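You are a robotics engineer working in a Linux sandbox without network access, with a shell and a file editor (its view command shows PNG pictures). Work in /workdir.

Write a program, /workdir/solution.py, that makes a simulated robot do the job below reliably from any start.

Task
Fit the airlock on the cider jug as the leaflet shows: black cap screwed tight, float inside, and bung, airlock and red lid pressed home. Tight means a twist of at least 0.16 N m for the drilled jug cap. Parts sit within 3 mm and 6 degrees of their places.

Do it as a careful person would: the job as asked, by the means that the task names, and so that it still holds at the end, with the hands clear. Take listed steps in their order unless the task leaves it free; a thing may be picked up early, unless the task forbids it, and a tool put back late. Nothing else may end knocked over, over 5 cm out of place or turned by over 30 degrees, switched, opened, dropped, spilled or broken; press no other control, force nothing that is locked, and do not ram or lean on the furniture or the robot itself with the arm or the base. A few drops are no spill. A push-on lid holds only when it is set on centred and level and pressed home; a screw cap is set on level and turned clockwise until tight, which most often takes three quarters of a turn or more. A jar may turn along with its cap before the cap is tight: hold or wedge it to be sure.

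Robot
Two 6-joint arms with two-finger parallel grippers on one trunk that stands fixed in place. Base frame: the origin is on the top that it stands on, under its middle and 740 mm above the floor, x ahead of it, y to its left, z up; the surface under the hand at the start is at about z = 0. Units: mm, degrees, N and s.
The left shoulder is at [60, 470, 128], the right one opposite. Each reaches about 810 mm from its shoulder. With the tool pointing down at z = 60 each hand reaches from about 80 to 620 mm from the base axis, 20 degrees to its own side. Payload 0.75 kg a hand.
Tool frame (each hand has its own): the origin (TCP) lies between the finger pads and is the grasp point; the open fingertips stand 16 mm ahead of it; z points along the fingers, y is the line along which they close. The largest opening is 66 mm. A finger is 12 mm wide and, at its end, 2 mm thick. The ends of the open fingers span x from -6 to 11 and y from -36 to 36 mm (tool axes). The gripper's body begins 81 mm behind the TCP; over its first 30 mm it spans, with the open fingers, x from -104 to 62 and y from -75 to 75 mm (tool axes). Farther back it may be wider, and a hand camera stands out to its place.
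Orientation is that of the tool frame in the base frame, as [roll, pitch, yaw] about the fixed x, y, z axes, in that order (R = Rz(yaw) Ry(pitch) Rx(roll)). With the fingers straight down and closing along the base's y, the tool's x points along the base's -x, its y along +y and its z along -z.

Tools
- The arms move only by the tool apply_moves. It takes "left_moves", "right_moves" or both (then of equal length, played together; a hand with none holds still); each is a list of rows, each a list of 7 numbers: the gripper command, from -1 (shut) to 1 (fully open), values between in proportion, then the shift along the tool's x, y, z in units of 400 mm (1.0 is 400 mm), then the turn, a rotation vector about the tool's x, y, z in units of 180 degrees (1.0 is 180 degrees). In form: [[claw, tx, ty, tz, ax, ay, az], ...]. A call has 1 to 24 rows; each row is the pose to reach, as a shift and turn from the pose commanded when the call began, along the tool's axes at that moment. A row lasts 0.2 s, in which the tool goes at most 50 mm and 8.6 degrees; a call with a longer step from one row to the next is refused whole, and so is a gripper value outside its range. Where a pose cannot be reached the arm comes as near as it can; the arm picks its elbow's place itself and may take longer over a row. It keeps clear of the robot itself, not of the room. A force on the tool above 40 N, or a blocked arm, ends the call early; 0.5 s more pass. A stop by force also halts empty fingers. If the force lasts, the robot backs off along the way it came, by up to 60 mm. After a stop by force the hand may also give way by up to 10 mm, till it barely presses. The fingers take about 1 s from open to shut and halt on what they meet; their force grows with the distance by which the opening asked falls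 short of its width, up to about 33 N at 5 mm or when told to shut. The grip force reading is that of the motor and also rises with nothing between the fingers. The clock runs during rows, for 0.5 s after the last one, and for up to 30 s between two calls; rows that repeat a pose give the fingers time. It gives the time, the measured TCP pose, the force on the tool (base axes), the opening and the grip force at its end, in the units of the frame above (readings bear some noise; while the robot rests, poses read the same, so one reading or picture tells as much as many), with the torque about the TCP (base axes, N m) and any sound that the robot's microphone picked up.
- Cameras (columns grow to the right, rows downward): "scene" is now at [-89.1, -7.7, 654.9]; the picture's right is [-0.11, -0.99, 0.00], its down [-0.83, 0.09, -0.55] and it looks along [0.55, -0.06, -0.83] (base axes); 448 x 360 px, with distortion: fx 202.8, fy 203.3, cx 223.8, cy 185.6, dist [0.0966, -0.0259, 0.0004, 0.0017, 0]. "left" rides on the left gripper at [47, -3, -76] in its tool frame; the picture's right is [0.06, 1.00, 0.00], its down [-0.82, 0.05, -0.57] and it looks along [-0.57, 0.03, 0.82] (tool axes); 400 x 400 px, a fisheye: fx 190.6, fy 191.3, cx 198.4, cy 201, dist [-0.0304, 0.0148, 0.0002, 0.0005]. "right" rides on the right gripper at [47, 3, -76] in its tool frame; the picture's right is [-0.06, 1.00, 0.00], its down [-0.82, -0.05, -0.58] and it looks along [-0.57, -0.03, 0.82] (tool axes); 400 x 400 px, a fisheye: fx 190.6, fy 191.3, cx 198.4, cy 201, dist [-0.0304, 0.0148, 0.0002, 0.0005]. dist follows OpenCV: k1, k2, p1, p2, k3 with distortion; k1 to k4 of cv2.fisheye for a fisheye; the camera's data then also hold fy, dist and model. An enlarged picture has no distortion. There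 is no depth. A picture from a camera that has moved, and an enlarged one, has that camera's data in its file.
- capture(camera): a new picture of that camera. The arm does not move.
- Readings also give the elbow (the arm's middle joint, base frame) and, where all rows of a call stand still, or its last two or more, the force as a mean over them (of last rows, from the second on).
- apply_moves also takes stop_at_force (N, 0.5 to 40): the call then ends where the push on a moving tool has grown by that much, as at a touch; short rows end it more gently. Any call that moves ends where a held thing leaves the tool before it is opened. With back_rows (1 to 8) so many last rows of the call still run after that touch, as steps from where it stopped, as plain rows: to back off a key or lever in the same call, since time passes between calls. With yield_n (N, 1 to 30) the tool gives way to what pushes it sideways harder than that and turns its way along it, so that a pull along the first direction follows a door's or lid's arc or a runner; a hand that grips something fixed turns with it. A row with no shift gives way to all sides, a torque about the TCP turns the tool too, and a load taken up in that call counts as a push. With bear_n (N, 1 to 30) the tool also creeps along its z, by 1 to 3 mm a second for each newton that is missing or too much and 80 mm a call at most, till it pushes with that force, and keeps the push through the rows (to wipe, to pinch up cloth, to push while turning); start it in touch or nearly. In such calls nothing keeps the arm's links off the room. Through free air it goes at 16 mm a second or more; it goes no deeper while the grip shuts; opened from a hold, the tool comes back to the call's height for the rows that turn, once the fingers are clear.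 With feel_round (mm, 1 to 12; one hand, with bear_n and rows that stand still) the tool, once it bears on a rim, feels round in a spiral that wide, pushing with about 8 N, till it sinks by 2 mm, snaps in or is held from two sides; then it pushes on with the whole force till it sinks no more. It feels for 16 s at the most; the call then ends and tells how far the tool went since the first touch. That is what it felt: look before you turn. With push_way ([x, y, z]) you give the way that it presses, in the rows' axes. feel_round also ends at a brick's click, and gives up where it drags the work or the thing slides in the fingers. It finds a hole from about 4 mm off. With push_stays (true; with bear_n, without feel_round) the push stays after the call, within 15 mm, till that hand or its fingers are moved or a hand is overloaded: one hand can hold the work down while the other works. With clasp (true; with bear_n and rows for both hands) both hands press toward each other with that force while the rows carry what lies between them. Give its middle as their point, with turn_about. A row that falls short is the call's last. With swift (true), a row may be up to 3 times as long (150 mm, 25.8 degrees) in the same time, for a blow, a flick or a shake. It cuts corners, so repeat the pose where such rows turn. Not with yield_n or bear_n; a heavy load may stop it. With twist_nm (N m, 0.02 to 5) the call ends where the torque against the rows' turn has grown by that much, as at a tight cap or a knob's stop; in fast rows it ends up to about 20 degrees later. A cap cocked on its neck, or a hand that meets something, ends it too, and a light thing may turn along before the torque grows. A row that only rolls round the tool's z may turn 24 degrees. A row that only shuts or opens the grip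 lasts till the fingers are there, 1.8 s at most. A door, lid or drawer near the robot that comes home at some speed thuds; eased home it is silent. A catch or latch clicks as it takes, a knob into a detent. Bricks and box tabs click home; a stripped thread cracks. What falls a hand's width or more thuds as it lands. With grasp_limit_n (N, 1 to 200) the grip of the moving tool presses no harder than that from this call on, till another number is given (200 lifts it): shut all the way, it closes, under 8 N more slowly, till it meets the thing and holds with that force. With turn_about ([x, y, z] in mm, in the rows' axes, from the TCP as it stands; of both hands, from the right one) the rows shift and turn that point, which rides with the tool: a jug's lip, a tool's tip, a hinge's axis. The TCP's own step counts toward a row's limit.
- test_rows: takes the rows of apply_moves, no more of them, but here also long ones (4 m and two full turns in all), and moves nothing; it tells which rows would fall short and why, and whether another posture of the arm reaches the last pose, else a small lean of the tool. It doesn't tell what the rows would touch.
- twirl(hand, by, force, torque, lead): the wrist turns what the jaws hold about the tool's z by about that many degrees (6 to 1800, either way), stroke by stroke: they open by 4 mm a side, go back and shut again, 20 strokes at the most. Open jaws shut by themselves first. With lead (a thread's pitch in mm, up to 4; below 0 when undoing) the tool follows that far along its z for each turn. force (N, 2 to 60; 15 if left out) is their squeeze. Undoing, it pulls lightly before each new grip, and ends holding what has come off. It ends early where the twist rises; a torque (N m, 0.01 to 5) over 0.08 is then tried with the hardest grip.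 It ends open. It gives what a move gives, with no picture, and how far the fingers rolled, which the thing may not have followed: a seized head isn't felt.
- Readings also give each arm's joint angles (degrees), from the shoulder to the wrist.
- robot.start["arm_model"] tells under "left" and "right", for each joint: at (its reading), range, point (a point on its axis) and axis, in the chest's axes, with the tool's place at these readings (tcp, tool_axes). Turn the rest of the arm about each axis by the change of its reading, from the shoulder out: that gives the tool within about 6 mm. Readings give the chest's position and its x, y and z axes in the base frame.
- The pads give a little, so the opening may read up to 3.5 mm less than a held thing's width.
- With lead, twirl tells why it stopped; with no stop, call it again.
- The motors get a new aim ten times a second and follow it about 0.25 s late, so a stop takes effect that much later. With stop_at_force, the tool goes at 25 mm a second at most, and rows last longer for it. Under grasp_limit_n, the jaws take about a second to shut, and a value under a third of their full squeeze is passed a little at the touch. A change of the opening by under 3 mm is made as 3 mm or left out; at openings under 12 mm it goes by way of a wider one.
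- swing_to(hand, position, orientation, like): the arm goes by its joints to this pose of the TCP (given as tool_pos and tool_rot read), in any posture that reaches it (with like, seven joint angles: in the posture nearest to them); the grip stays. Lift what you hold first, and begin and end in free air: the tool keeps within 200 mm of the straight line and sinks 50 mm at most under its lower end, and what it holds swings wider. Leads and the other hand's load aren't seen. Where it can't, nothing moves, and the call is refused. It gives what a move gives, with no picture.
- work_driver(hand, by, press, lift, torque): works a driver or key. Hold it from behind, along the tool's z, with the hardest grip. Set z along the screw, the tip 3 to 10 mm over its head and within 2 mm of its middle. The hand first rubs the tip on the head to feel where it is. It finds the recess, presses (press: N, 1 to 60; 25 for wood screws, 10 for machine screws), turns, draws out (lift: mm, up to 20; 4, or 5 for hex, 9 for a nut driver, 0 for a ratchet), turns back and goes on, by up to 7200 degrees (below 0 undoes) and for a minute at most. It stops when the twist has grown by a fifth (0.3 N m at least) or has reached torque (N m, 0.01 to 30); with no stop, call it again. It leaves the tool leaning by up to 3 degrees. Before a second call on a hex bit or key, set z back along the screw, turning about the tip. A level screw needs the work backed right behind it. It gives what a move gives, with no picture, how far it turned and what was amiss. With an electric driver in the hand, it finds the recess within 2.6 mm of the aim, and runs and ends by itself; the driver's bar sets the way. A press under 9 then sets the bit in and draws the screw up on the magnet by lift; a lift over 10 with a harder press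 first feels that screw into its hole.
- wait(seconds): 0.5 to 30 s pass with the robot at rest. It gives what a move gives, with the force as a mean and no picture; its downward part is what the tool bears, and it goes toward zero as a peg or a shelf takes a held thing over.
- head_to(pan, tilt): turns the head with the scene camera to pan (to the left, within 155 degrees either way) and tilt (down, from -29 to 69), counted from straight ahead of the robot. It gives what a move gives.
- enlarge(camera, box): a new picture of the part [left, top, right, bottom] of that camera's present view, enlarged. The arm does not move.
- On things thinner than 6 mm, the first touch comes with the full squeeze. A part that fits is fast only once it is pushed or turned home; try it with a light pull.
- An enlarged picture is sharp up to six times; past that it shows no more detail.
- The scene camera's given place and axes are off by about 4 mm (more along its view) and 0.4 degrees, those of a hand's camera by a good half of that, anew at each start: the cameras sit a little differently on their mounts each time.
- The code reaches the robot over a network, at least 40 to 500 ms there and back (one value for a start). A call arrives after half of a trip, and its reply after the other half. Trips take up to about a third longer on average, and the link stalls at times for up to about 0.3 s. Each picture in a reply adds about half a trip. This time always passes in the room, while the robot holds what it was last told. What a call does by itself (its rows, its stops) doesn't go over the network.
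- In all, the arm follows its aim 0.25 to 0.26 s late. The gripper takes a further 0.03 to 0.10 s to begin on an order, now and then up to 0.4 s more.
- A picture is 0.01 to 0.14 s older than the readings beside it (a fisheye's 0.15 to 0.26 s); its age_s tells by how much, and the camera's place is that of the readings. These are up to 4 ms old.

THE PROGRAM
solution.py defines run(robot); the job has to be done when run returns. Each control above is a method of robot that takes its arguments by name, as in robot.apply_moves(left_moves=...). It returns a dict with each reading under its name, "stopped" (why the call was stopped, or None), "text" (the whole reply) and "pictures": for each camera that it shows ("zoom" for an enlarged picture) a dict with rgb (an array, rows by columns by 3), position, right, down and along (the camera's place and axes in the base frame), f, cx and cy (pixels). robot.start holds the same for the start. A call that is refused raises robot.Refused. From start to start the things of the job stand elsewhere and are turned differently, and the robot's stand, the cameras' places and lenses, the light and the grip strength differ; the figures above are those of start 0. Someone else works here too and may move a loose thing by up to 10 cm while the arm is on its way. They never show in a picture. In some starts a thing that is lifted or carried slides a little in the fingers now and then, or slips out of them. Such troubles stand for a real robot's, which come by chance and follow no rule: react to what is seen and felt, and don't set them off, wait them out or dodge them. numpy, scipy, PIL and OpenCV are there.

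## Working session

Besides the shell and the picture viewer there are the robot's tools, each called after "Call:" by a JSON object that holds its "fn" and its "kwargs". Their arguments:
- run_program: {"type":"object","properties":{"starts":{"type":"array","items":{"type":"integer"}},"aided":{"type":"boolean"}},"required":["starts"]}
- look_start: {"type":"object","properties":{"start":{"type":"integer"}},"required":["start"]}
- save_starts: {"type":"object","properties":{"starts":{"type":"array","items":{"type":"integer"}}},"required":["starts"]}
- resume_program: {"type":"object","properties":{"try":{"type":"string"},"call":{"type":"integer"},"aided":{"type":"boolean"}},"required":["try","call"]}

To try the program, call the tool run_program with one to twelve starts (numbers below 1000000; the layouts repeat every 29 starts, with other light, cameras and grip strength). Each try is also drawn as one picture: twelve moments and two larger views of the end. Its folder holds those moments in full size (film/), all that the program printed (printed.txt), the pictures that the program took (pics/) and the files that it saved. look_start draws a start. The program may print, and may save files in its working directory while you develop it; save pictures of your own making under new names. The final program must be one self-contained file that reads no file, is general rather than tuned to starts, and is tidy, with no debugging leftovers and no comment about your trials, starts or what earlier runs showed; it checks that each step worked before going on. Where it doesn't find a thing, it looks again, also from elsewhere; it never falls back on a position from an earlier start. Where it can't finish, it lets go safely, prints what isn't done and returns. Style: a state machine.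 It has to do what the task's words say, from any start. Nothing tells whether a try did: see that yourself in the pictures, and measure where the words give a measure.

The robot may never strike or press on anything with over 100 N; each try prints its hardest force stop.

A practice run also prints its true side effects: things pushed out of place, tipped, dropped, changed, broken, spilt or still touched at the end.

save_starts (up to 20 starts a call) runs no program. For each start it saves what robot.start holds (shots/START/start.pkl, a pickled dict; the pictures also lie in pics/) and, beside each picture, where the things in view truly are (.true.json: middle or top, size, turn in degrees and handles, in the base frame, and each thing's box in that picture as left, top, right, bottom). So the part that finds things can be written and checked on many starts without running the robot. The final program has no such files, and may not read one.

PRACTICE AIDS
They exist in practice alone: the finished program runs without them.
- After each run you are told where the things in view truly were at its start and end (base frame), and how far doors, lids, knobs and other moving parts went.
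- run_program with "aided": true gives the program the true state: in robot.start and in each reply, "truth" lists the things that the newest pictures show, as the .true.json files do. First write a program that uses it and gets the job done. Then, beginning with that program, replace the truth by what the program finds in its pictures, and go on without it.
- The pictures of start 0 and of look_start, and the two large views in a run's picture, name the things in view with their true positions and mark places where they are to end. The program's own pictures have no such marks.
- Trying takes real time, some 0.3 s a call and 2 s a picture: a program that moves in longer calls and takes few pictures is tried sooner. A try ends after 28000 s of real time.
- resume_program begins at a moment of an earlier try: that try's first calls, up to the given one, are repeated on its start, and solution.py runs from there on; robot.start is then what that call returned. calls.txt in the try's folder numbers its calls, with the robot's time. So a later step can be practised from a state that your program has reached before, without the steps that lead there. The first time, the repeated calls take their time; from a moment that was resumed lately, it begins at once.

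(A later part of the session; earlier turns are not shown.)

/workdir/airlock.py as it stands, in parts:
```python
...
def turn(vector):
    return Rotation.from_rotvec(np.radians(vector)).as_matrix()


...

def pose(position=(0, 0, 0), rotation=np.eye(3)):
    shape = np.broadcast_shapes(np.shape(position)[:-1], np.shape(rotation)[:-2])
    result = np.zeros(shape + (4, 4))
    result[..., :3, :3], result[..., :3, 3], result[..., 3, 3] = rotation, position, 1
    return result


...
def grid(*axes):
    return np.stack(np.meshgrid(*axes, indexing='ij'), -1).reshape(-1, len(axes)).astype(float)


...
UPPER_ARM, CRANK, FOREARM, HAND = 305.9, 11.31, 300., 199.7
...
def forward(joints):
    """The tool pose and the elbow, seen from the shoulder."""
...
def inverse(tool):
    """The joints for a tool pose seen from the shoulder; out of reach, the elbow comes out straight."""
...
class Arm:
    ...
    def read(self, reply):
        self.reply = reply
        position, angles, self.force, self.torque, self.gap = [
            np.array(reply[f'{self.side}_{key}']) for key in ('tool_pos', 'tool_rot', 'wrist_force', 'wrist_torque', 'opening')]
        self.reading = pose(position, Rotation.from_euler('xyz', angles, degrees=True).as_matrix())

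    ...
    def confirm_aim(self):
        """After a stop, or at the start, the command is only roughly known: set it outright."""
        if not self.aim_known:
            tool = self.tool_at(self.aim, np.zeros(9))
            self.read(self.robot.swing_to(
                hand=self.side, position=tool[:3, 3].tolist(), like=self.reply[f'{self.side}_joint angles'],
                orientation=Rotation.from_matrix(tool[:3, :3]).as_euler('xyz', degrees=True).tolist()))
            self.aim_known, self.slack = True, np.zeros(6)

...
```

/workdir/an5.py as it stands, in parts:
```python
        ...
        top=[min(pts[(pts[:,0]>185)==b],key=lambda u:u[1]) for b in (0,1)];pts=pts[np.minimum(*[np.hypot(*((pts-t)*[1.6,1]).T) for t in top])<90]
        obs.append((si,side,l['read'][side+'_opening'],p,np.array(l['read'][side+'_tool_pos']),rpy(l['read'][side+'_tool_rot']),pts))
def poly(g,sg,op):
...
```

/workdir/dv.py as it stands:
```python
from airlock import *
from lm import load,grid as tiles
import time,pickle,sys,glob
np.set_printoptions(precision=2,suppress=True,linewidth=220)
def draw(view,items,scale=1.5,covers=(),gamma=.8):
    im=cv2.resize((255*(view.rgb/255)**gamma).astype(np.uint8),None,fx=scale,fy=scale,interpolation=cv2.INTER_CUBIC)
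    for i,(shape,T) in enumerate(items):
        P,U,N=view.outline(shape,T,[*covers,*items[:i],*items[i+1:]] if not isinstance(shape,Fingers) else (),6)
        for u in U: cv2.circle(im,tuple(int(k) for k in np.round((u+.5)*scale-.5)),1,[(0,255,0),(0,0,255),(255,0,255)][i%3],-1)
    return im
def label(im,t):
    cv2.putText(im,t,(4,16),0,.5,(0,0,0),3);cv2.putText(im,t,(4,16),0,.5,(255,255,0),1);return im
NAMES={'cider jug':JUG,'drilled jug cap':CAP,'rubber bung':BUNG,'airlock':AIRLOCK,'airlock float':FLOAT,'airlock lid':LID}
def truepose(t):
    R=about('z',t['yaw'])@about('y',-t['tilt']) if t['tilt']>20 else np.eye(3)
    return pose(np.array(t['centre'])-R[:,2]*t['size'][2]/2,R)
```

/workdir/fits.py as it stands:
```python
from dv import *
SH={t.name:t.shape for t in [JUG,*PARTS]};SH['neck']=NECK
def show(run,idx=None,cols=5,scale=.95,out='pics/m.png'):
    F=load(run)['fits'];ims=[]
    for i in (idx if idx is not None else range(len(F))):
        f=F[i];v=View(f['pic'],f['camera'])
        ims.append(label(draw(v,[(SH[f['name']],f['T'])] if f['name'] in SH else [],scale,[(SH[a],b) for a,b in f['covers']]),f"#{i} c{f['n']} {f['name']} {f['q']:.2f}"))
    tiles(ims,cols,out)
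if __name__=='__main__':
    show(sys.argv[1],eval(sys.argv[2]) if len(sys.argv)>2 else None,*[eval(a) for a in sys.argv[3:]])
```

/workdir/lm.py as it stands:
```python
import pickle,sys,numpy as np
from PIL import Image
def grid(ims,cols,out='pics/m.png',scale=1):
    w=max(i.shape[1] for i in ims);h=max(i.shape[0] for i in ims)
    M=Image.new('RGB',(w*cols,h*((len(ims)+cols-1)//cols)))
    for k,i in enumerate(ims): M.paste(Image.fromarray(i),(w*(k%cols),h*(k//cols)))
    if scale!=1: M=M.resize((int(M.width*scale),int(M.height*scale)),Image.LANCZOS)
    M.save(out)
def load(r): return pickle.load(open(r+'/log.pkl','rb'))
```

Call:
{"fn": "run_program", "kwargs": {"starts": [8,1,3,25], "aided": true}}

```text
start 8: the program ran to its end; ended at 211 s after 146 calls; force stops 0; side effects: al bung is still touched; picture: runs/012_start8/film.png
truly, at the start (base frame, mm): cider jug middle [356.0, -164.0, 116.0], turned 41.0 degrees; airlock float middle [127.0, -96.0, 18.0], turned 36.0 degrees; drilled jug cap middle [262.0, 139.0, 8.0], turned -102.0 degrees; rubber bung middle [84.0, 175.0, 13.0], turned 103.0 degrees; airlock middle [168.0, 50.0, 18.0], turned -134.0 degrees; airlock lid middle [90.0, -228.0, 7.0], turned -49.0 degrees; airlock block middle [200.0, -70.0, 13.0], turned -90.0 degrees
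truly, at the end (base frame, mm): cider jug middle [356.0, -164.0, 116.0], turned 37.0 degrees; airlock float middle [127.0, -96.0, 18.0], turned 36.0 degrees; drilled jug cap middle [356.0, -164.0, 227.0], turned -109.0 degrees; rubber bung middle [83.0, 176.0, 72.0], turned 102.0 degrees; airlock middle [168.0, 50.0, 18.0], turned -134.0 degrees; airlock lid middle [90.0, -228.0, 7.0], turned -49.0 degrees; airlock block middle [200.0, -70.0, 13.0], turned -90.0 degrees
.5 F [-3.3 -3.1 -7.2] T [-0.41 -0.1   0.12] q [ 46.  14.  68.  -2.  99. 169.] off [2.1 1.9 4.9]
  bear0    r c76 t104 gap 41.5 F [-2.7 -1.7 -0.9] T [-0.11 -0.19  0.06] q [ 46.  14.  68.  -1.  99. 169.] off [2.1 1.9 5. ]
> regrip   r c78 t106 gap 62.5 F [-7.2 -6.8 -6.4] T [-0.03 -0.14 -0.1 ] q [ 46.  16.  58.  -1. 107. 169.]
   fit#8 black cap q=0.89 shift [0.2 0.1 0.4] tilt [-0.2  0.5 -0. ]
> screw    r c85 t119 gap 40.4 F [-1.  -0.7  1.6] T [ 0.06 -0.05  0.13] q [ 46.  15.  67.  -1. 100. -25.] off [-0.   0.   5.2]
  bear0    r c99 t138 gap 40.3 F [0.8 1.  0.2] T [ 0.   -0.38  0.14] q [ 45.  14.  69.  -1.  99. 169.] off [1.5 1.6 2.6]
> regrip   r c101 t141 gap 62.3 F [-7.8 -6.9 -5.4] T [ 0.   -0.12 -0.08] q [ 45.  15.  60.  -1. 107. 170.]
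   fit#9 black cap q=0.89 shift [-0.4 -0.1  0.6] tilt [ 0.5  0.4 -0. ]
> screw    r c106 t152 gap 41.5 F [8.8 8.3 3.7] T [-0.1   0.28 -0.05] q [ 46.  15.  67.  -1. 100. -26.] off [ 0.7 -0.3  2.8]
  bear0    r c120 t172 gap 41.4 F [ 0.1 -1.1  0.1] T [-0.14 -0.11  0.2 ] q [ 46.  14.  70.  -1.  98. 169.] off [ 1.6  1.8 -0.3]
> regrip   r c122 t175 gap 62.4 F [-6.9 -6.9 -6.2] T [ 0.11 -0.07  0.  ] q [ 45.  15.  60.  -1. 106. 169.]
   fit#10 black cap q=0.90 shift [ 0.1 -0.2  1.6] tilt [ 0.4  0.4 -0. ]
> screw    r c130 t189 gap 40.3 F [-5.9 -6.2 -0.5] T [ 0.05 -0.06  0.2 ] q [ 46.  15.  67.  -1. 100. -25.] off [ 1.1 -0.5  1.4]
  bear0    r c132 t192 gap 40.4 F [-0.7 -2.1  1.9] T [0.18 0.11 0.43] q [ 46.  15.  67.  -1. 100. -11.] off [ 0.5 -0.2  1.2]
> inspect  r c134 t195 gap 62.4 F [-8.1 -8.1 -6. ] T [ 0.11 -0.03 -0.08] q [ 46.  18.  57.  -1. 108. -10.]
   felt proud 1.2172626174905474 twists [0.09 0.11 0.15 0.15 0.14 0.17 0.19 0.21 0.2  0.15 0.1  0.14 0.12 0.12 0.13 0.13 0.08 0.15 0.1  0.11 0.08 0.08 0.11 0.12 0.17 0.06 0.12 0.08 0.13 0.08 0.08 0.13 0.11 0.13 0.15 0.11 0.12 0.18 0.17 0.16 0.13 0.1  0.1
 0.14 0.14 0.1  0.16 0.31 0.75]
   truth fitted [('er jug', [356.0, -164.0, 116.0], 37.0, 0), ('ug cap', [356.0, -164.0, 227.0], -109.0, 0)]
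   fit#11 black cap q=0.89 shift [-0.2  0.4  0.1] tilt [ 0.2  0.5 -0. ]
   seen proud 1.3164319445553758
> plan     r c136 t195 gap 62.4 F [-8.1 -8.1 -6. ] T [ 0.11 -0.03 -0.08] q [ 46.  18.  57.  -1. 109. -10.]
> pick     r c136 t195 gap 62.4 F [-8.1 -8.1 -6. ] T [ 0.11 -0.03 -0.08] q [ 46.  18.  57.  -1. 109. -10.]
   fit#12 bung q=0.89 shift [-0.9 -3.2  1.1] tilt [-0.4  0.3 -0. ]
   fit#13 bung q=0.82 shift [-0.3  0.7 -0. ] tilt [ 0.   0.3 -0. ]
TROUBLE the bung is not in the fingers

start 1: the program ran to its end; ended at 63 s after 57 calls; force stops 0; side effects: none; picture: runs/012_start1/film.png
truly, at the start (base frame, mm): cider jug middle [323.0, 226.0, 116.0], turned -66.0 degrees; airlock float middle [349.0, -230.0, 18.0], turned 119.0 degrees; drilled jug cap middle [332.0, -29.0, 8.0], turned -14.0 degrees; rubber bung middle [129.0, -106.0, 13.0], turned -95.0 degrees; airlock middle [243.0, -36.0, 18.0], turned -72.0 degrees; airlock lid middle [293.0, -358.0, 7.0], turned -168.0 degrees; leaflet middle [554.0, 332.0, 133.0], turned -83.0 degrees; airlock block middle [200.0, -220.0, 13.0], turned -90.0 degrees; scrumpy bottle middle [640.0, -550.0, 125.0], turned -76.0 degrees; scrumpy bottle middle [620.0, -650.0, 125.0], turned -101.0 degrees
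truly, at the end (base frame, mm): cider jug middle [324.0, 226.0, 116.0], turned -66.0 degrees; airlock float middle [349.0, -230.0, 18.0], turned 119.0 degrees; drilled jug cap middle [324.0, 226.0, 234.0], turned 167.0 degrees; rubber bung middle [129.0, -106.0, 13.0], turned -95.0 degrees; airlock middle [243.0, -36.0, 18.0], turned -72.0 degrees; airlock lid middle [293.0, -358.0, 7.0], turned -168.0 degrees; leaflet middle [554.0, 332.0, 133.0], turned -83.0 degrees
> plan     l c12 t8 gap 65.9 F [ 4.3 -0.2  4.4] T [ 0.08 -0.09  0.13] q [ 30. -35.  95.   0. 105.  -0.]
> pick     l c12 t8 gap 65.9 F [ 4.3 -0.2  4.4] T [ 0.08 -0.09  0.13] q [ 30. -35.  95.   0. 105.  -0.]
   fit#0 black cap q=0.95 shift [-0.3  0.9  0.5] tilt [ 0.6  0.2 -0. ]
   fit#1 black cap q=0.96 shift [-0.1 -0.1 -0.6] tilt [ 0.2  0.  -0. ]
   fit#2 black cap q=0.98 shift [-1.5 -0.1 -0.4] tilt [0.5 0.2 0. ]
> carry    l c24 t25 gap 41.4 F [ 0.2  0.2 -5.1] T [-0.1  -0.09 -0.01] q [-73.  44.  59.  36.  76. -92.]
   fit#3 neck q=0.78 shift [ 0.2  0.4 -1.2] tilt [-0.2 -0.2 -0. ]
> set_on   l c26 t30 gap 41.0 F [ 2.8 -4.8  5.1] T [0.11 0.06 0.11] q [-45. -22. 108.   3.  59.  -6.] off [-0.1 -1.4 46.2]
   fit#4 black cap q=0.97 shift [-0.1  0.1 -0. ] tilt [0. 0. 0.]
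   fit#5 neck q=0.75 shift [0.9 0.8 0.8] tilt [-0.7  0.3 -0. ]
   fit#6 neck q=0.79 shift [ 0.5 -0.3 -0.1] tilt [-0.6 -0.6 -0. ]
> screw    l c46 t49 gap 41.0 F [-4.7  5.3  8.8] T [-0.2   0.1  -0.08] q [-44. -23. 116.   3.  50.  -5.] off [ 0.6 -1.2  8.7]
  bear0    l c56 t62 gap 40.7 F [-2.2  1.7  1.9] T [-0.16 -0.11  0.1 ] q [-31.  17.  70. -24. 120. 137.] off [-0.  -0.2  7.4]
TROUBLE the place is out of reach

start 3: the program ran to its end; ended at 76 s after 73 calls; force stops 0; side effects: none; picture: runs/012_start3/film.png
truly, at the start (base frame, mm): cider jug middle [460.0, 28.0, 116.0], turned -165.0 degrees; airlock float middle [198.0, 63.0, 18.0], turned -62.0 degrees; drilled jug cap middle [272.0, 374.0, 8.0], turned -114.0 degrees; rubber bung middle [160.0, 127.0, 13.0], turned 56.0 degrees; airlock middle [142.0, -1.0, 18.0], turned 180.0 degrees; airlock lid middle [415.0, -277.0, 7.0], turned -111.0 degrees; leaflet middle [603.0, 442.0, 133.0], turned -98.0 degrees; scrumpy bottle middle [670.0, -550.0, 125.0], turned -101.0 degrees
truly, at the end (base frame, mm): cider jug middle [460.0, 28.0, 116.0], turned -165.0 degrees; airlock float middle [198.0, 63.0, 18.0], turned -62.0 degrees; drilled jug cap middle [460.0, 28.0, 234.0], turned -29.0 degrees; rubber bung middle [160.0, 127.0, 13.0], turned 56.0 degrees; airlock middle [142.0, -1.0, 18.0], turned 180.0 degrees; airlock lid middle [415.0, -277.0, 7.0], turned -111.0 degrees; airlock block middle [250.0, -120.0, 13.0], turned -90.0 degrees
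> plan     l c12 t7 gap 66.1 F [ 4.  -0.7  4.2] T [0.01 0.07 0.22] q [ 30. -35.  95.   0. 105.  -0.]
> pick     l c12 t7 gap 66.1 F [ 4.  -0.7  4.2] T [0.01 0.07 0.22] q [ 30. -35.  95.   0. 105.  -0.]
   fit#0 black cap q=0.93 shift [10.3  8.5  5.6] tilt [-0.8 -3.4 -0.1]
   fit#1 black cap q=0.91 shift [ 1.4 -0.   0.5] tilt [-0.1 -0.6 -0. ]
   fit#2 black cap q=0.81 shift [-1.   2.4  1.2] tilt [-0.3 -0.5 -0. ]
> carry    l c24 t20 gap 41.5 F [ 0.4  1.4 -5.3] T [-0.11 -0.16 -0.01] q [ -53.   -1.  133.   37.   77. -139.]
   fit#3 neck q=0.80 shift [-1.5 -3.9 -1. ] tilt [ 1.3  0.2 -0. ]
> set_on   l c27 t26 gap 41.5 F [-8.1 11.7 -5.9] T [-0.18  0.06  0.06] q [-53.  24.  55.  19.  66. -24.] off [ 1.9  7.6 43.6]
   fit#4 black cap q=0.89 shift [-0.3  0.2  0.2] tilt [ 0.1 -0.1 -0. ]
   fit#5 neck q=0.64 shift [-1.7 -0.3  0.8] tilt [ 0.   1.1 -0. ]
   fit#6 neck q=0.60 shift [-1.5  0.8  1.9] tilt [-1.1  1.4 -0. ]
> screw    l c48 t45 gap 41.5 F [ 2.4 -3.5  6.7] T [-0.19 -0.04  0.03] q [-53.  23.  63.  20.  59. -28.] off [1.2 0.4 9.7]
  bear0    l c53 t50 gap 40.3 F [ 4.3 -5.3  5.3] T [ 0.   -0.03  0.15] q [-38.  32.  48. -30.  76.  54.] off [ 0.9 -2.2  8.6]
  bear0    l c54 t51 gap 40.3 F [ 1.6 -1.6  0.1] T [0.05 0.09 0.05] q [-38.  33.  48. -30.  76.  54.] off [ 1.  -2.3  8.5]
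> regrip   l c56 t54 gap 62.3 F [-13.3  10.4  -8.3] T [-0.12 -0.07 -0.09] q [-38.  36.  36. -29.  85.  49.]
   fit#7 black cap q=0.88 shift [ 4.7  1.1 -3.2] tilt [ 0.4 -0.1 -0. ]
> screw    l c63 t64 gap 40.3 F [-2.1  4.  -4. ] T [-0.09 -0.33 -0.04] q [-61.  31.  56.  47.  72. -68.] off [-0.7 -1.3  5.4]
  bear0    l c71 t74 gap 40.3 F [ 8.2 -8.1  8.9] T [-0.07 -0.02  0.05] q [-33.  39.  41. -45.  84.  71.] off [-4.2 -4.5  9.9]
  bear0    l c72 t75 gap 40.3 F [-4.2  2.3  0.1] T [-0.21 -0.21  0.07] q [-33.  40.  41. -45.  85.  71.] off [-3.8 -4.8 10.1]
TROUBLE the place is out of reach

start 25: the program ran to its end; ended at 188 s after 151 calls; force stops 0; side effects: al bung is still touched; picture: runs/012_start25/film.png
truly, at the start (base frame, mm): cider jug middle [246.0, 326.0, 116.0], turned 127.0 degrees; airlock float middle [47.0, -95.0, 18.0], turned 84.0 degrees; drilled jug cap middle [200.0, 142.0, 8.0], turned -102.0 degrees; rubber bung middle [321.0, 36.0, 13.0], turned 63.0 degrees; airlock middle [277.0, -355.0, 18.0], turned -80.0 degrees; airlock lid middle [114.0, -299.0, 7.0], turned -121.0 degrees; leaflet middle [557.0, 361.0, 133.0], turned -91.0 degrees; scrumpy bottle middle [590.0, -500.0, 125.0], turned -76.0 degrees; scrumpy bottle middle [570.0, -600.0, 125.0], turned -101.0 degrees
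truly, at the end (base frame, mm): cider jug middle [245.0, 329.0, 116.0], turned 104.0 degrees; airlock float middle [47.0, -95.0, 18.0], turned 84.0 degrees; drilled jug cap middle [245.0, 329.0, 227.0], turned -175.0 degrees; rubber bung middle [322.0, 35.0, 68.0], turned 58.0 degrees; airlock middle [277.0, -355.0, 18.0], turned -80.0 degrees; airlock lid middle [114.0, -299.0, 7.0], turned -121.0 degrees; airlock block middle [150.0, -170.0, 13.0], turned -90.0 degrees; leaflet middle [557.0, 361.0, 133.0], turned -91.0 degrees; scrumpy bottle middle [570.0, -600.0, 125.0], turned -101.0 degrees
  3.4] T [0.13 0.16 0.09] q [-37. -25. 111.  -3.  92. 167.] off [ 0.3 -1.2  3.1]
  bear0    l c77 t86 gap 41.2 F [ 1.2 -0.9 -0.3] T [-0.12  0.09  0.  ] q [-37. -25. 111.  -3.  92. 167.] off [ 0.4 -1.2  3.1]
> regrip   l c79 t88 gap 62.2 F [-3.6  2.3 -5.9] T [-0.09 -0.06  0.04] q [-37. -25. 103.  -3.  99. 168.]
   fit#8 black cap q=0.87 shift [-0.1 -0.3 -0.3] tilt [-0.   0.3 -0. ]
> screw    l c83 t97 gap 40.8 F [ 4.  -0.4  3.2] T [-0.11  0.17 -0.03] q [-37. -24. 110.  -3.  92.   2.] off [ 0.  -0.2  1.9]
  bear0    l c95 t111 gap 40.5 F [ 1.8 -1.1  0.6] T [-0.43  0.05  0.08] q [-37. -25. 112.  -3.  92. 167.] off [ 0.7 -0.3 -0.2]
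> regrip   l c97 t114 gap 61.5 F [-4.   2.4 -5.2] T [-0.02 -0.11  0.01] q [-37. -24. 104.  -3.  99. 167.]
   fit#9 black cap q=0.83 shift [-0.1  0.6  1.2] tilt [-0.3  0.1 -0. ]
> screw    l c104 t126 gap 41.2 F [ 4.2 -2.5  5. ] T [ 0.15  0.17 -0.01] q [-37. -24. 111.  -3.  92.   3.] off [-0.6  0.4  1.5]
  bear0    l c116 t140 gap 41.2 F [ 5.9 -2.5  1.7] T [-0.39  0.3   0.  ] q [-37. -25. 112.  -3.  92. 167.] off [ 1.7 -2.  -0.4]
> regrip   l c118 t143 gap 62.2 F [-3.6  3.  -4.3] T [ 0.   -0.08  0.05] q [-37. -24. 104.  -3. 100. 167.]
   fit#10 black cap q=0.89 shift [ 0.5  0.1 -0.4] tilt [-0.4 -0.1 -0. ]
> screw    l c125 t155 gap 40.8 F [-2.6  2.1  0.1] T [-0.15 -0.05 -0.12] q [-37. -23. 111.  -3.  92.   3.] off [-0.8 -1.3 -0.9]
  bear0    l c136 t168 gap 40.0 F [ 0.2 -0.9  0. ] T [0.19 0.04 0.52] q [-37. -26. 113.  -3.  91. 152.] off [ 0.4  2.5 -2.7]
> inspect  l c138 t171 gap 62.0 F [-2.7  3.4 -4.4] T [-0.09 -0.05 -0.02] q [-37. -25. 105.  -3.  98. 153.]
   felt proud -2.6723644194451595 twists [0.19 0.21 0.17 0.16 0.18 0.19 0.16 0.11 0.18 0.14 0.12 0.12 0.11 0.1  0.16 0.15 0.12 0.13 0.15 0.15 0.11 0.11 0.13 0.16 0.07 0.13 0.16 0.09 0.14 0.1  0.15 0.17 0.15 0.17 0.13 0.18 0.1  0.16 0.1  0.13 0.22 0.1  0.11
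 0.09 0.13 0.12 0.25 0.4  0.42 0.49]
   truth fitted [('er jug', [245.0, 329.0, 116.0], 104.0, 0), ('ug cap', [245.0, 329.0, 227.0], -175.0, 0)]
   fit#11 black cap q=0.89 shift [0.7 2.8 0.8] tilt [-0.2 -0.1 -0. ]
   seen proud -1.8271376628350708
> plan     l c140 t171 gap 62.0 F [-2.7  3.4 -4.4] T [-0.09 -0.05 -0.02] q [-37. -25. 105.  -3.  98. 153.]
> pick     l c140 t171 gap 62.0 F [-2.7  3.4 -4.4] T [-0.09 -0.05 -0.02] q [-37. -25. 105.  -3.  98. 153.]
   fit#12 bung q=0.88 shift [ 0.  -0.2 -1.4] tilt [ 0.2  0.1 -0. ]
   fit#13 bung q=0.79 shift [-0.3  1.   0.3] tilt [ 0.3  0.  -0. ]
TROUBLE the bung is not in the fingers
```

```bash
cd /workdir; python3 - <<'E'
from dv import *
for r in ('runs/012_start8','runs/012_start25'):
    L=load(r)['calls']
    for n,name,k,rep in L[-6:]:
        s='left' if 'left_moves' in k or k.get('camera')=='left' else 'right'
        print(n,name,rep.get('clock'),rep.get(s+'_opening'),rep.get(s+'_finger_force'),rep.get(s+'_tool_pos'))
E
python3 fits.py runs/012_start8 "range(7,14)"
```

```text
141 apply_moves 203.7 47.4 0.0 [87.9, 161.4, 13.8]
142 apply_moves 205.0 47.4 0.1 [88.2, 161.5, 13.7]
143 apply_moves 206.2 47.4 0.0 [86.8, 163.5, 19.5]
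144 apply_moves 207.3 47.4 0.0 [87.8, 164.9, 28.1]
145 apply_moves 209.1 19.2 32.9 [87.0, 163.3, 28.0]
146 apply_moves 210.8 19.2 33.4 [88.3, 164.8, 86.4]
146 apply_moves 182.0 47.0 0.0 [312.3, 36.2, 22.3]
147 apply_moves 183.0 47.0 0.1 [312.3, 39.7, 19.1]
148 apply_moves 184.0 47.0 0.2 [312.5, 40.0, 22.2]
149 apply_moves 185.0 47.0 0.1 [314.2, 38.6, 25.3]
150 apply_moves 186.2 19.8 33.0 [314.9, 37.3, 26.4]
151 apply_moves 187.8 19.8 33.4 [315.1, 37.6, 80.5]
```

View /workdir/runs/012_start8/film.png

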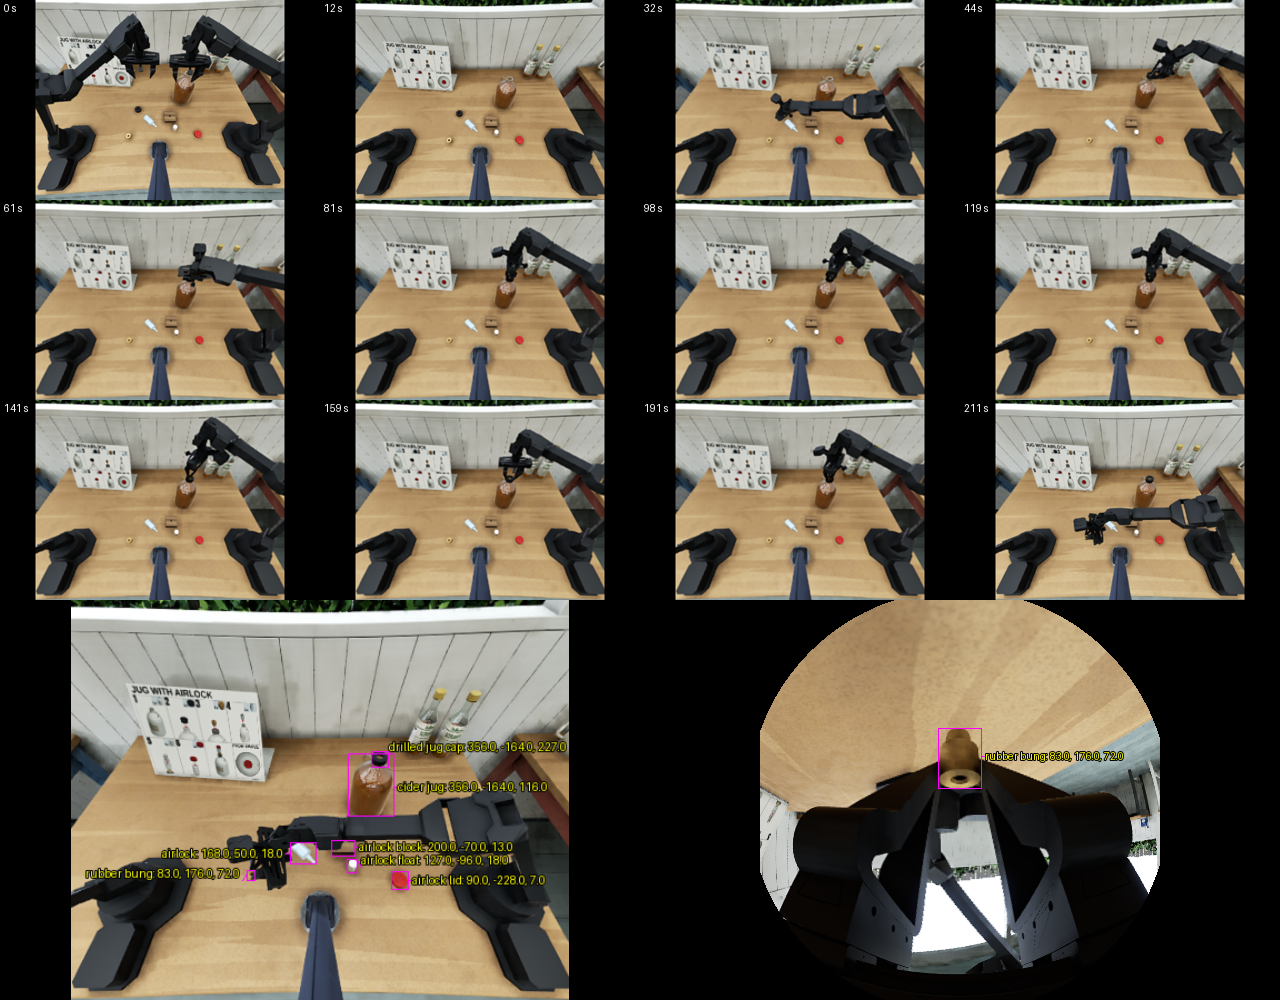

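```bash
cd /workdir; cat > tr.py <<'E'
from dv import *
r=sys.argv[1];a,b=int(sys.argv[2]),int(sys.argv[3])
L=load(r)['calls']
for n,name,k,rep in L:
    if not a<=n<=b: continue
    s='left' if 'left_moves' in k or k.get('camera')=='left' or k.get('hand')=='left' else 'right'
    if name in('enlarge','capture'): print(n,name,k);continue
    rows=np.array(k.get(s+'_moves',[[0]*7]))
    q=np.array(rep[s+'_joint angles'])
    print(n,name[:5],s[0],f"t{rep['clock']:.1f}",len(rows),'last',(rows[-1,1:4]*400).round(1),(rows[-1,4:]*180).round(1),'gap',rep.get(s+'_opening'),'pos',rep.get(s+'_tool_pos'),'q',q[[0,1,3,4,5,6]],'F',rep[s+'_wrist_force'])
E
python3 tr.py runs/012_start8 132 146; echo; python3 tr.py runs/012_start25 138 151; cat runs/012_start8/calls.txt | tail -22 | cut -c1-150
```

```text
132 apply r t191.9 2 last [ 0.4 -0.  -3.6] [ 0.1 -0.5  0. ] gap 40.4 pos [360.5, -168.1, 241.1] q [ 45.7  15.2  67.4  -1.2  99.7 -10.8] F [-0.7, -2.1, 1.9]
133 apply r t193.3 1 last [-0. -0.  0.] [-0. -0.  0.] gap 62.4 pos [360.7, -167.8, 240.4] q [ 45.7  15.3  67.4  -1.2  99.6 -10. ] F [1.9, 2.2, 1.4]
134 apply r t195.0 4 last [ -0.6  -0.7 -37.2] [-0.1  0.3  0.1] gap 62.4 pos [361.6, -166.8, 276.9] q [ 45.7  17.8  56.6  -1.2 108.4 -10.1] F [-8.1, -8.1, -6.0]
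135 capture {'camera': 'scene'}
136 enlarge {'camera': 'right', 'box': [151, 101, 247, 197]}
137 apply r t200.0 15 last [-126.7  418.5  182.9] [-18.3 -38.3 -54.8] gap 47.4 pos [91.9, 166.8, 80.7] q [ 81.8  40.   65.6  25.7  43.1 -44. ] F [0.7, -4.6, 2.8]
138 enlarge {'camera': 'right', 'box': [126, 21, 272, 166]}
139 apply r t201.8 3 last [28.3  5.1 29.4] [-0.9  0.9  0.1] gap 47.4 pos [88.1, 162.8, 42.0] q [ 81.8  42.5  68.5  29.2  39.5 -48.4] F [0.3, 1.4, 3.5]
140 enlarge {'camera': 'right', 'box': [142, 87, 252, 197]}
141 apply r t203.7 3 last [17.3  1.2 22.4] [-0.1  0.1  0.1] gap 47.4 pos [87.9, 161.4, 13.8] q [ 81.8  44.7  70.3  31.6  36.2 -51.4] F [2.0, 1.0, 4.1]
142 apply r t205.0 2 last [-14.   -1.9 -10.7] [ 0.6 -1.3 -0.5] gap 47.4 pos [88.2, 161.5, 13.7] q [ 82.   44.7  70.2  30.8  36.2 -50.7] F [0.7, -2.6, -3.2]
143 apply r t206.2 2 last [-9.2 -0.5 -8.1] [ 0.1 -1.  -0.4] gap 47.4 pos [86.8, 163.5, 19.5] q [ 82.   44.5  69.6  31.1  36.8 -50.9] F [1.1, 0.5, -4.8]
144 apply r t207.3 2 last [-1.1 -0.2 -3.9] [ 0.4 -0.3  0.1] gap 47.4 pos [87.8, 164.9, 28.1] q [ 82.   43.5  70.   31.2  36.2 -50.9] F [2.4, 13.3, -3.8]
145 apply r t209.1 1 last [0. 0. 0.] [-0. -0.  0.] gap 19.2 pos [87.0, 163.3, 28.0] q [ 82.   43.4  70.   31.2  36.7 -50.8] F [0.7, 3.9, 0.5]
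146 apply r t210.8 5 last [-40.3  -2.6 -48. ] [ 0.5 -0.4 -0.3] gap 19.2 pos [88.3, 164.8, 86.4] q [ 81.9  39.2  66.3  26.5  43.1 -45. ] F [0.2, 5.1, -3.7]

138 apply l t170.7 4 last [  2.1   3.1 -39.7] [ 0.1 -0.1  0.3] gap 62.0 pos [238.1, 324.2, 278.3] q [  36.9  -24.8  104.7    2.7   98.3 -152.7] F [-2.7, 3.4, -4.4]
139 capture {'camera': 'scene'}
140 enlarge {'camera': 'left', 'box': [149, 103, 244, 198]}
141 apply l t176.7 24 last [ 92.2 178.3 118.7] [ -16.1   39.1 -158.1] gap 47.0 pos [298.6, 126.7, 171.4] q [ 66.8  18.2  80.5 -24.8  92.9  41.3] F [-4.3, 9.2, -2.8]
142 apply l t178.9 8 last [ -42.6 -106.2   55.2] [  6.  -15.9 -51.4] gap 47.0 pos [313.1, 39.1, 81.7] q [ 73.3  32.8  77.8 -37.9  75.8 106.2] F [-2.6, 8.1, 1.0]
143 enlarge {'camera': 'left', 'box': [123, 21, 270, 167]}
144 apply l t180.6 4 last [25.8  1.8 27.5] [-0.4 -0.7  0.6] gap 47.0 pos [312.0, 35.6, 48.9] q [ 73.9  36.1  79.2 -39.5  72.6 110. ] F [0.6, -2.0, 2.6]
145 enlarge {'camera': 'left', 'box': [147, 78, 252, 184]}
146 apply l t182.0 3 last [12.9  2.7 22.2] [-0.4  0.  -0.2] gap 47.0 pos [312.3, 36.2, 22.3] q [ 73.9  38.7  80.2 -40.3  70.2 112.1] F [0.2, -2.1, 2.7]
147 apply l t183.0 2 last [-5.8  1.  -4.1] [ 0.2  0.5 -0.6] gap 47.0 pos [312.3, 39.7, 19.1] q [ 73.5  38.7  80.6 -39.7  70.1 112.2] F [3.2, -8.9, -2.0]
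148 apply l t184.0 2 last [-4.8 -1.6 -4.1] [ 0.6 -0.2 -0.2] gap 47.0 pos [312.5, 40.0, 22.2] q [ 73.5  38.3  80.7 -39.7  70.3 112.1] F [2.5, -8.6, -4.6]
149 apply l t185.0 2 last [-3.6 -4.9 -4.3] [ 0.9 -0.  -0.5] gap 47.0 pos [314.2, 38.6, 25.3] q [ 73.5  38.   80.7 -40.1  70.  111.8] F [1.4, -3.6, -4.2]
150 apply l t186.2 1 last [0. 0. 0.] [-0.  0. -0.] gap 19.8 pos [314.9, 37.3, 26.4] q [ 73.4  37.8  80.7 -40.2  69.6 111.8] F [2.2, -8.8, -0.5]
151 apply l t187.8 5 last [-34.4  -1.5 -45.3] [0.4 0.2 0.3] gap 19.8 pos [315.1, 37.6, 80.5] q [ 73.4  33.5  77.3 -38.7  76.  106.7] F [0.8, -0.6, -5.0]
125 182.0 s enlarge
126 183.9 s apply_moves
127 185.1 s apply_moves
128 186.3 s apply_moves
129 187.5 s apply_moves
130 189.4 s apply_moves
131 190.7 s apply_moves
132 191.9 s apply_moves
133 193.3 s apply_moves
134 195.0 s apply_moves
135 195.3 s capture
136 195.8 s enlarge
137 200.0 s apply_moves
138 200.3 s enlarge
139 201.8 s apply_moves
140 202.1 s enlarge
141 203.7 s apply_moves
142 205.0 s apply_moves
143 206.2 s apply_moves
144 207.3 s apply_moves
145 209.1 s apply_moves
146 210.8 s apply_moves
```

```bash
cd /workdir; cat > lag.py <<'E'
from dv import *
def data(run):
    L=load(run)['calls'];aim={};out=[];runlen={}
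    for n,name,k,rep in L:
        if name=='swing_to':
            s=k['hand'];aim[s]=pose(k['position'],Rotation.from_euler('xyz',k['orientation'],degrees=True).as_matrix());runlen[s]=np.zeros(6)
        elif name=='apply_moves':
            s='left' if 'left_moves' in k else 'right'
            if s not in aim: continue
            if rep['stopped']: aim.pop(s);continue
            sh=pose(-np.array([60,470 if s=='left' else -470,128.]))
            rows=np.array(k[s+'_moves']);P=aim[s]@pose(rows[:,1:4]*400,turn(rows[:,4:]*180))
            Q=inverse(sh@np.concatenate([aim[s][None],P]));aim[s]=P[-1]
            for d in np.diff(Q,axis=0): runlen[s]=np.clip(runlen[s]+d,-1.2,1.2)
            T=pose(rep[s+'_tool_pos'],Rotation.from_euler('xyz',rep[s+'_tool_rot'],degrees=True).as_matrix())
            q=inverse(sh@T)
            out.append((n,s,q,Q[-1]-q,runlen[s].copy(),np.array(rep[s+'_wrist_force']),rep[s+'_opening'],Q[-1]-Q[0]))
    return out
if __name__=='__main__':
    import matplotlib;matplotlib.use('Agg');import matplotlib.pyplot as plt
    runs=sys.argv[1:];fig,ax=plt.subplots(len(runs),4,figsize=(16,2.6*len(runs)))
    for i,r in enumerate(runs):
        D=[d for d in data(r) if d[6]>45]
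        q=np.array([d[2] for d in D]);lag=np.array([d[3] for d in D]);rl=np.array([d[4] for d in D])
        T,E=forward(q);W=T[:,:3,3]-T[:,:3,2]*HAND;rad=np.c_[np.cos(np.radians(q[:,0])),np.sin(np.radians(q[:,0]))]
        e=(E[:,:2]*rad).sum(1);w=(W[:,:2]*rad).sum(1);t=(T[:,:2,3]*rad).sum(1)
        X=[t,.3*e+.4*w+.3*t,.6*(w-e)+.4*(t-e),t-w]
        for c,j in enumerate((0,1,2,4)):
            ax[i,c].scatter(X[c],lag[:,j],c=rl[:,j],cmap='coolwarm',vmin=-1.2,vmax=1.2,s=14);ax[i,c].set_title(f'{r[5:]} j{j}',fontsize=8);ax[i,c].grid()
    plt.tight_layout();plt.savefig('pics/m.png',dpi=80)
E
python3 lag.py runs/011_start8 runs/012_start{8,1,3,25}
```

```text
Traceback (most recent call last):
  File "/workdir/lag.py", line 20, in <module>
    import matplotlib;matplotlib.use('Agg');import matplotlib.pyplot as plt
    ^^^^^^^^^^^^^^^^^
ModuleNotFoundError: No module named 'matplotlib'
```

View /workdir/pics/m.png

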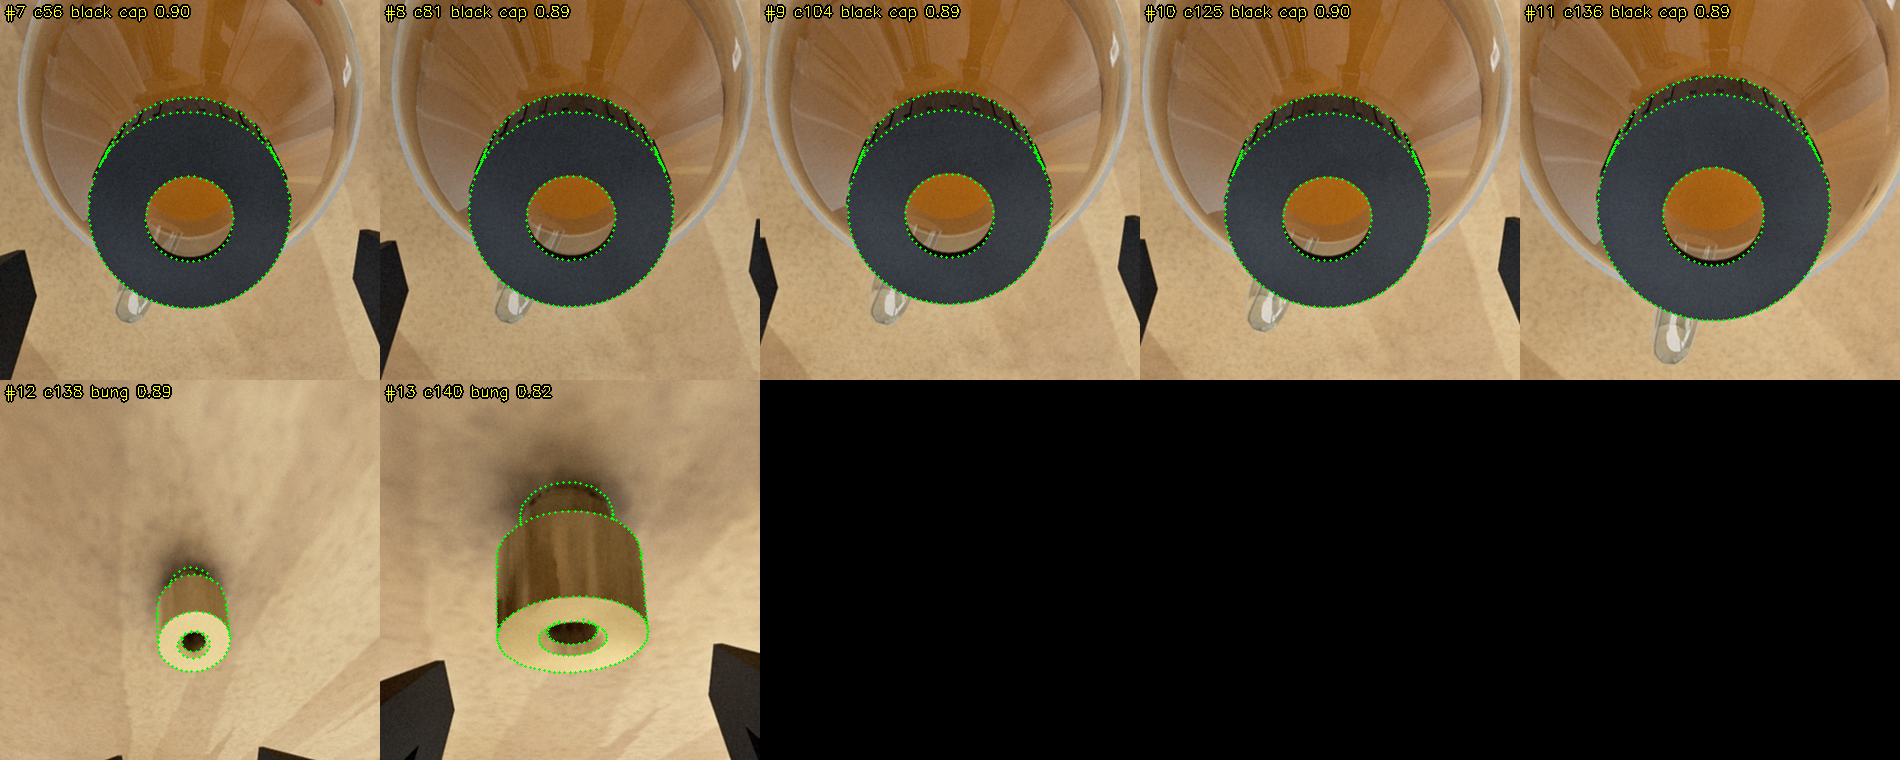

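```bash
cd /workdir; python3 - <<'E'
s=open('lag.py').read()
s=s[:s.index("if __name__")]+'''def scatter(x,y,c,title,W=400,H=230,yl=(-2.2,1.)):
    im=np.full((H,W,3),255,np.uint8);x0,x1=x.min()-10,x.max()+10
    for v in np.arange(yl[0]//.5*.5,yl[1]+.1,.5):
        yy=int(H*(yl[1]-v)/(yl[1]-yl[0]));cv2.line(im,(0,yy),(W,yy),(200,200,200) if v else (0,0,0));cv2.putText(im,f'{v:.1f}',(0,yy),0,.35,(0,0,0))
    for a,b,k in zip(x,y,c):
        col=(255,0,0) if k>1.1 else (0,0,255) if k<-1.1 else (170,170,170)
        cv2.circle(im,(int(W*(a-x0)/(x1-x0)),int(H*(yl[1]-b)/(yl[1]-yl[0]))),3,col,-1)
    cv2.putText(im,f'{title} x {x0:.0f}..{x1:.0f}',(40,12),0,.45,(0,0,0));cv2.rectangle(im,(0,0),(W-1,H-1),(0,0,0));return im
if __name__=='__main__':
    ims=[]
    for i,r in enumerate(sys.argv[1:]):
        D=[d for d in data(r) if d[6]>45]
        q=np.array([d[2] for d in D]);lag=np.array([d[3] for d in D]);rl=np.array([d[4] for d in D])
        T,E=forward(q);W=T[:,:3,3]-T[:,:3,2]*HAND;rad=np.c_[np.cos(np.radians(q[:,0])),np.sin(np.radians(q[:,0]))]
        e=(E[:,:2]*rad).sum(1);w=(W[:,:2]*rad).sum(1);t=(T[:,:2,3]*rad).sum(1)
        X=[t,.3*e+.4*w+.3*t,.6*(w-e)+.4*(t-e),t-w]
        for c,j in enumerate((0,1,2,4)): ims.append(scatter(X[c],lag[:,j],rl[:,j],f'{r[5:]} j{j}'))
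    tiles(ims,4)
'''
open('lag.py','w').write(s)
E
python3 lag.py runs/011_start8 runs/012_start{8,1,3,25}
```

```text
(no output)
```

View /workdir/pics/m.png

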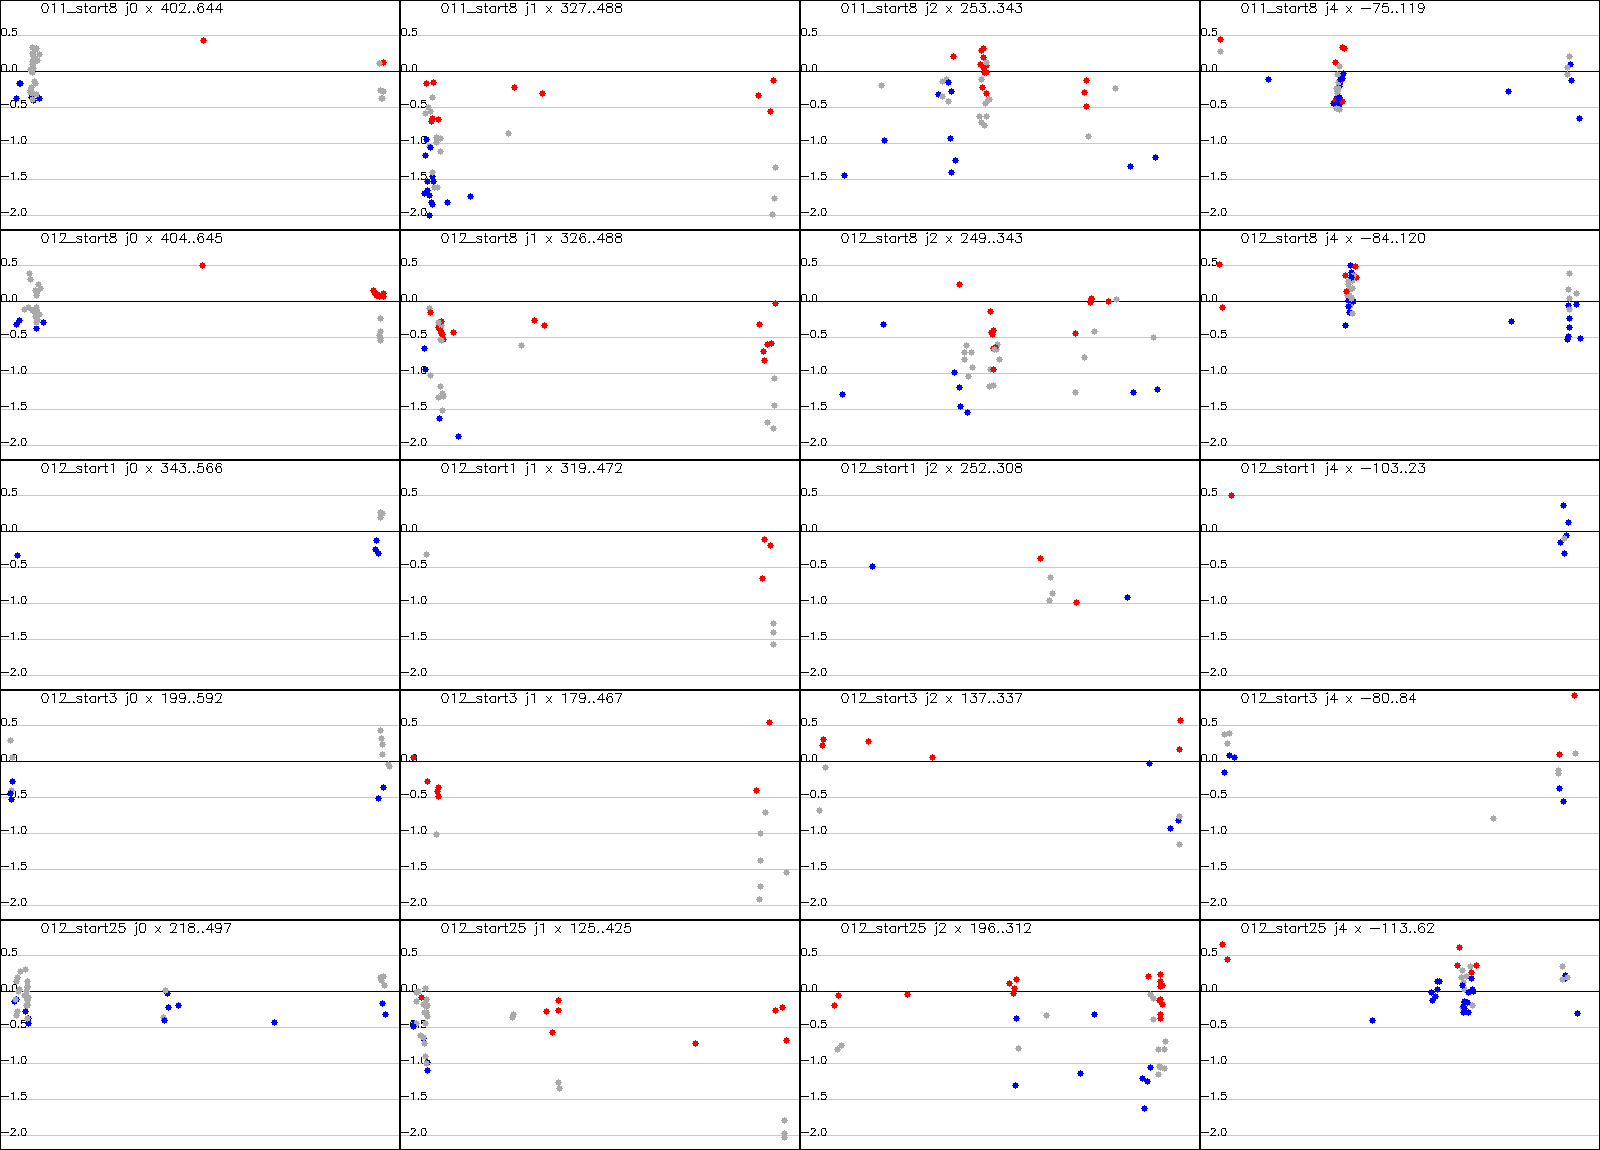

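```bash
cd /workdir; cat > lag2.py <<'E'
from lag import *
rows=[]
for r in sys.argv[1:]:
    D=data(r);last={}
    for d in D:
        n,s,q,lag,rl,F,gap,cmd=d
        if s in last and gap>45 and last[s][6]>45 and np.abs(cmd).max()<12: rows.append((r,q,lag,q-last[s][2],cmd))
        last[s]=d
q=np.array([x[1] for x in rows]);lag=np.array([x[2] for x in rows]);dq=np.array([x[3] for x in rows]);cmd=np.array([x[4] for x in rows])
T,E=forward(q);W=T[:,:3,3]-T[:,:3,2]*HAND;rad=np.c_[np.cos(np.radians(q[:,0])),np.sin(np.radians(q[:,0]))]
e=(E[:,:2]*rad).sum(1);w=(W[:,:2]*rad).sum(1);t=(T[:,:2,3]*rad).sum(1)
X=[t,.3*e+.4*w+.3*t,.6*(w-e)+.4*(t-e),t-w,t-w,t-w];ims=[]
for j in range(6):
    c=np.where((dq[:,j]>.15)&(cmd[:,j]>0),2,np.where((dq[:,j]<-.15)&(cmd[:,j]<0),-2,0))
    ims.append(scatter(X[j],lag[:,j],c,f'j{j}',520,400))
    for k in(2,-2):
        m=c==k
        if m.sum()>3:
            p=np.polyfit(X[j][m],lag[m,j],1);print(j,k,m.sum(),'fit',p*[100,1],'mean',lag[m,j].mean().round(2),'sd',np.std(lag[m,j]-np.polyval(p,X[j][m])).round(2))
tiles(ims,3)
E
python3 lag2.py runs/011_start8 runs/012_start{8,1,3,25}
```

```text
0 2 9 fit [0.02 0.11] mean 0.17 sd 0.09
0 -2 11 fit [ 0.03 -0.44] mean -0.31 sd 0.12
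1 2 35 fit [-0.07 -0.08] mean -0.29 sd 0.2
1 -2 27 fit [-0.42 -0.17] mean -1.53 sd 0.2
2 2 38 fit [-0.18  0.41] mean -0.11 sd 0.33
2 -2 24 fit [ 0.04 -1.21] mean -1.08 sd 0.3
3 2 30 fit [0.02 0.18] mean 0.18 sd 0.25
3 -2 18 fit [ 0.07 -0.11] mean -0.09 sd 0.28
4 2 32 fit [-0.19  0.18] mean 0.17 sd 0.24
4 -2 37 fit [-0.09 -0.07] mean -0.09 sd 0.25
5 2 17 fit [-0.05  0.16] mean 0.14 sd 0.23
5 -2 33 fit [ 0.17 -0.35] mean -0.33 sd 0.28
```

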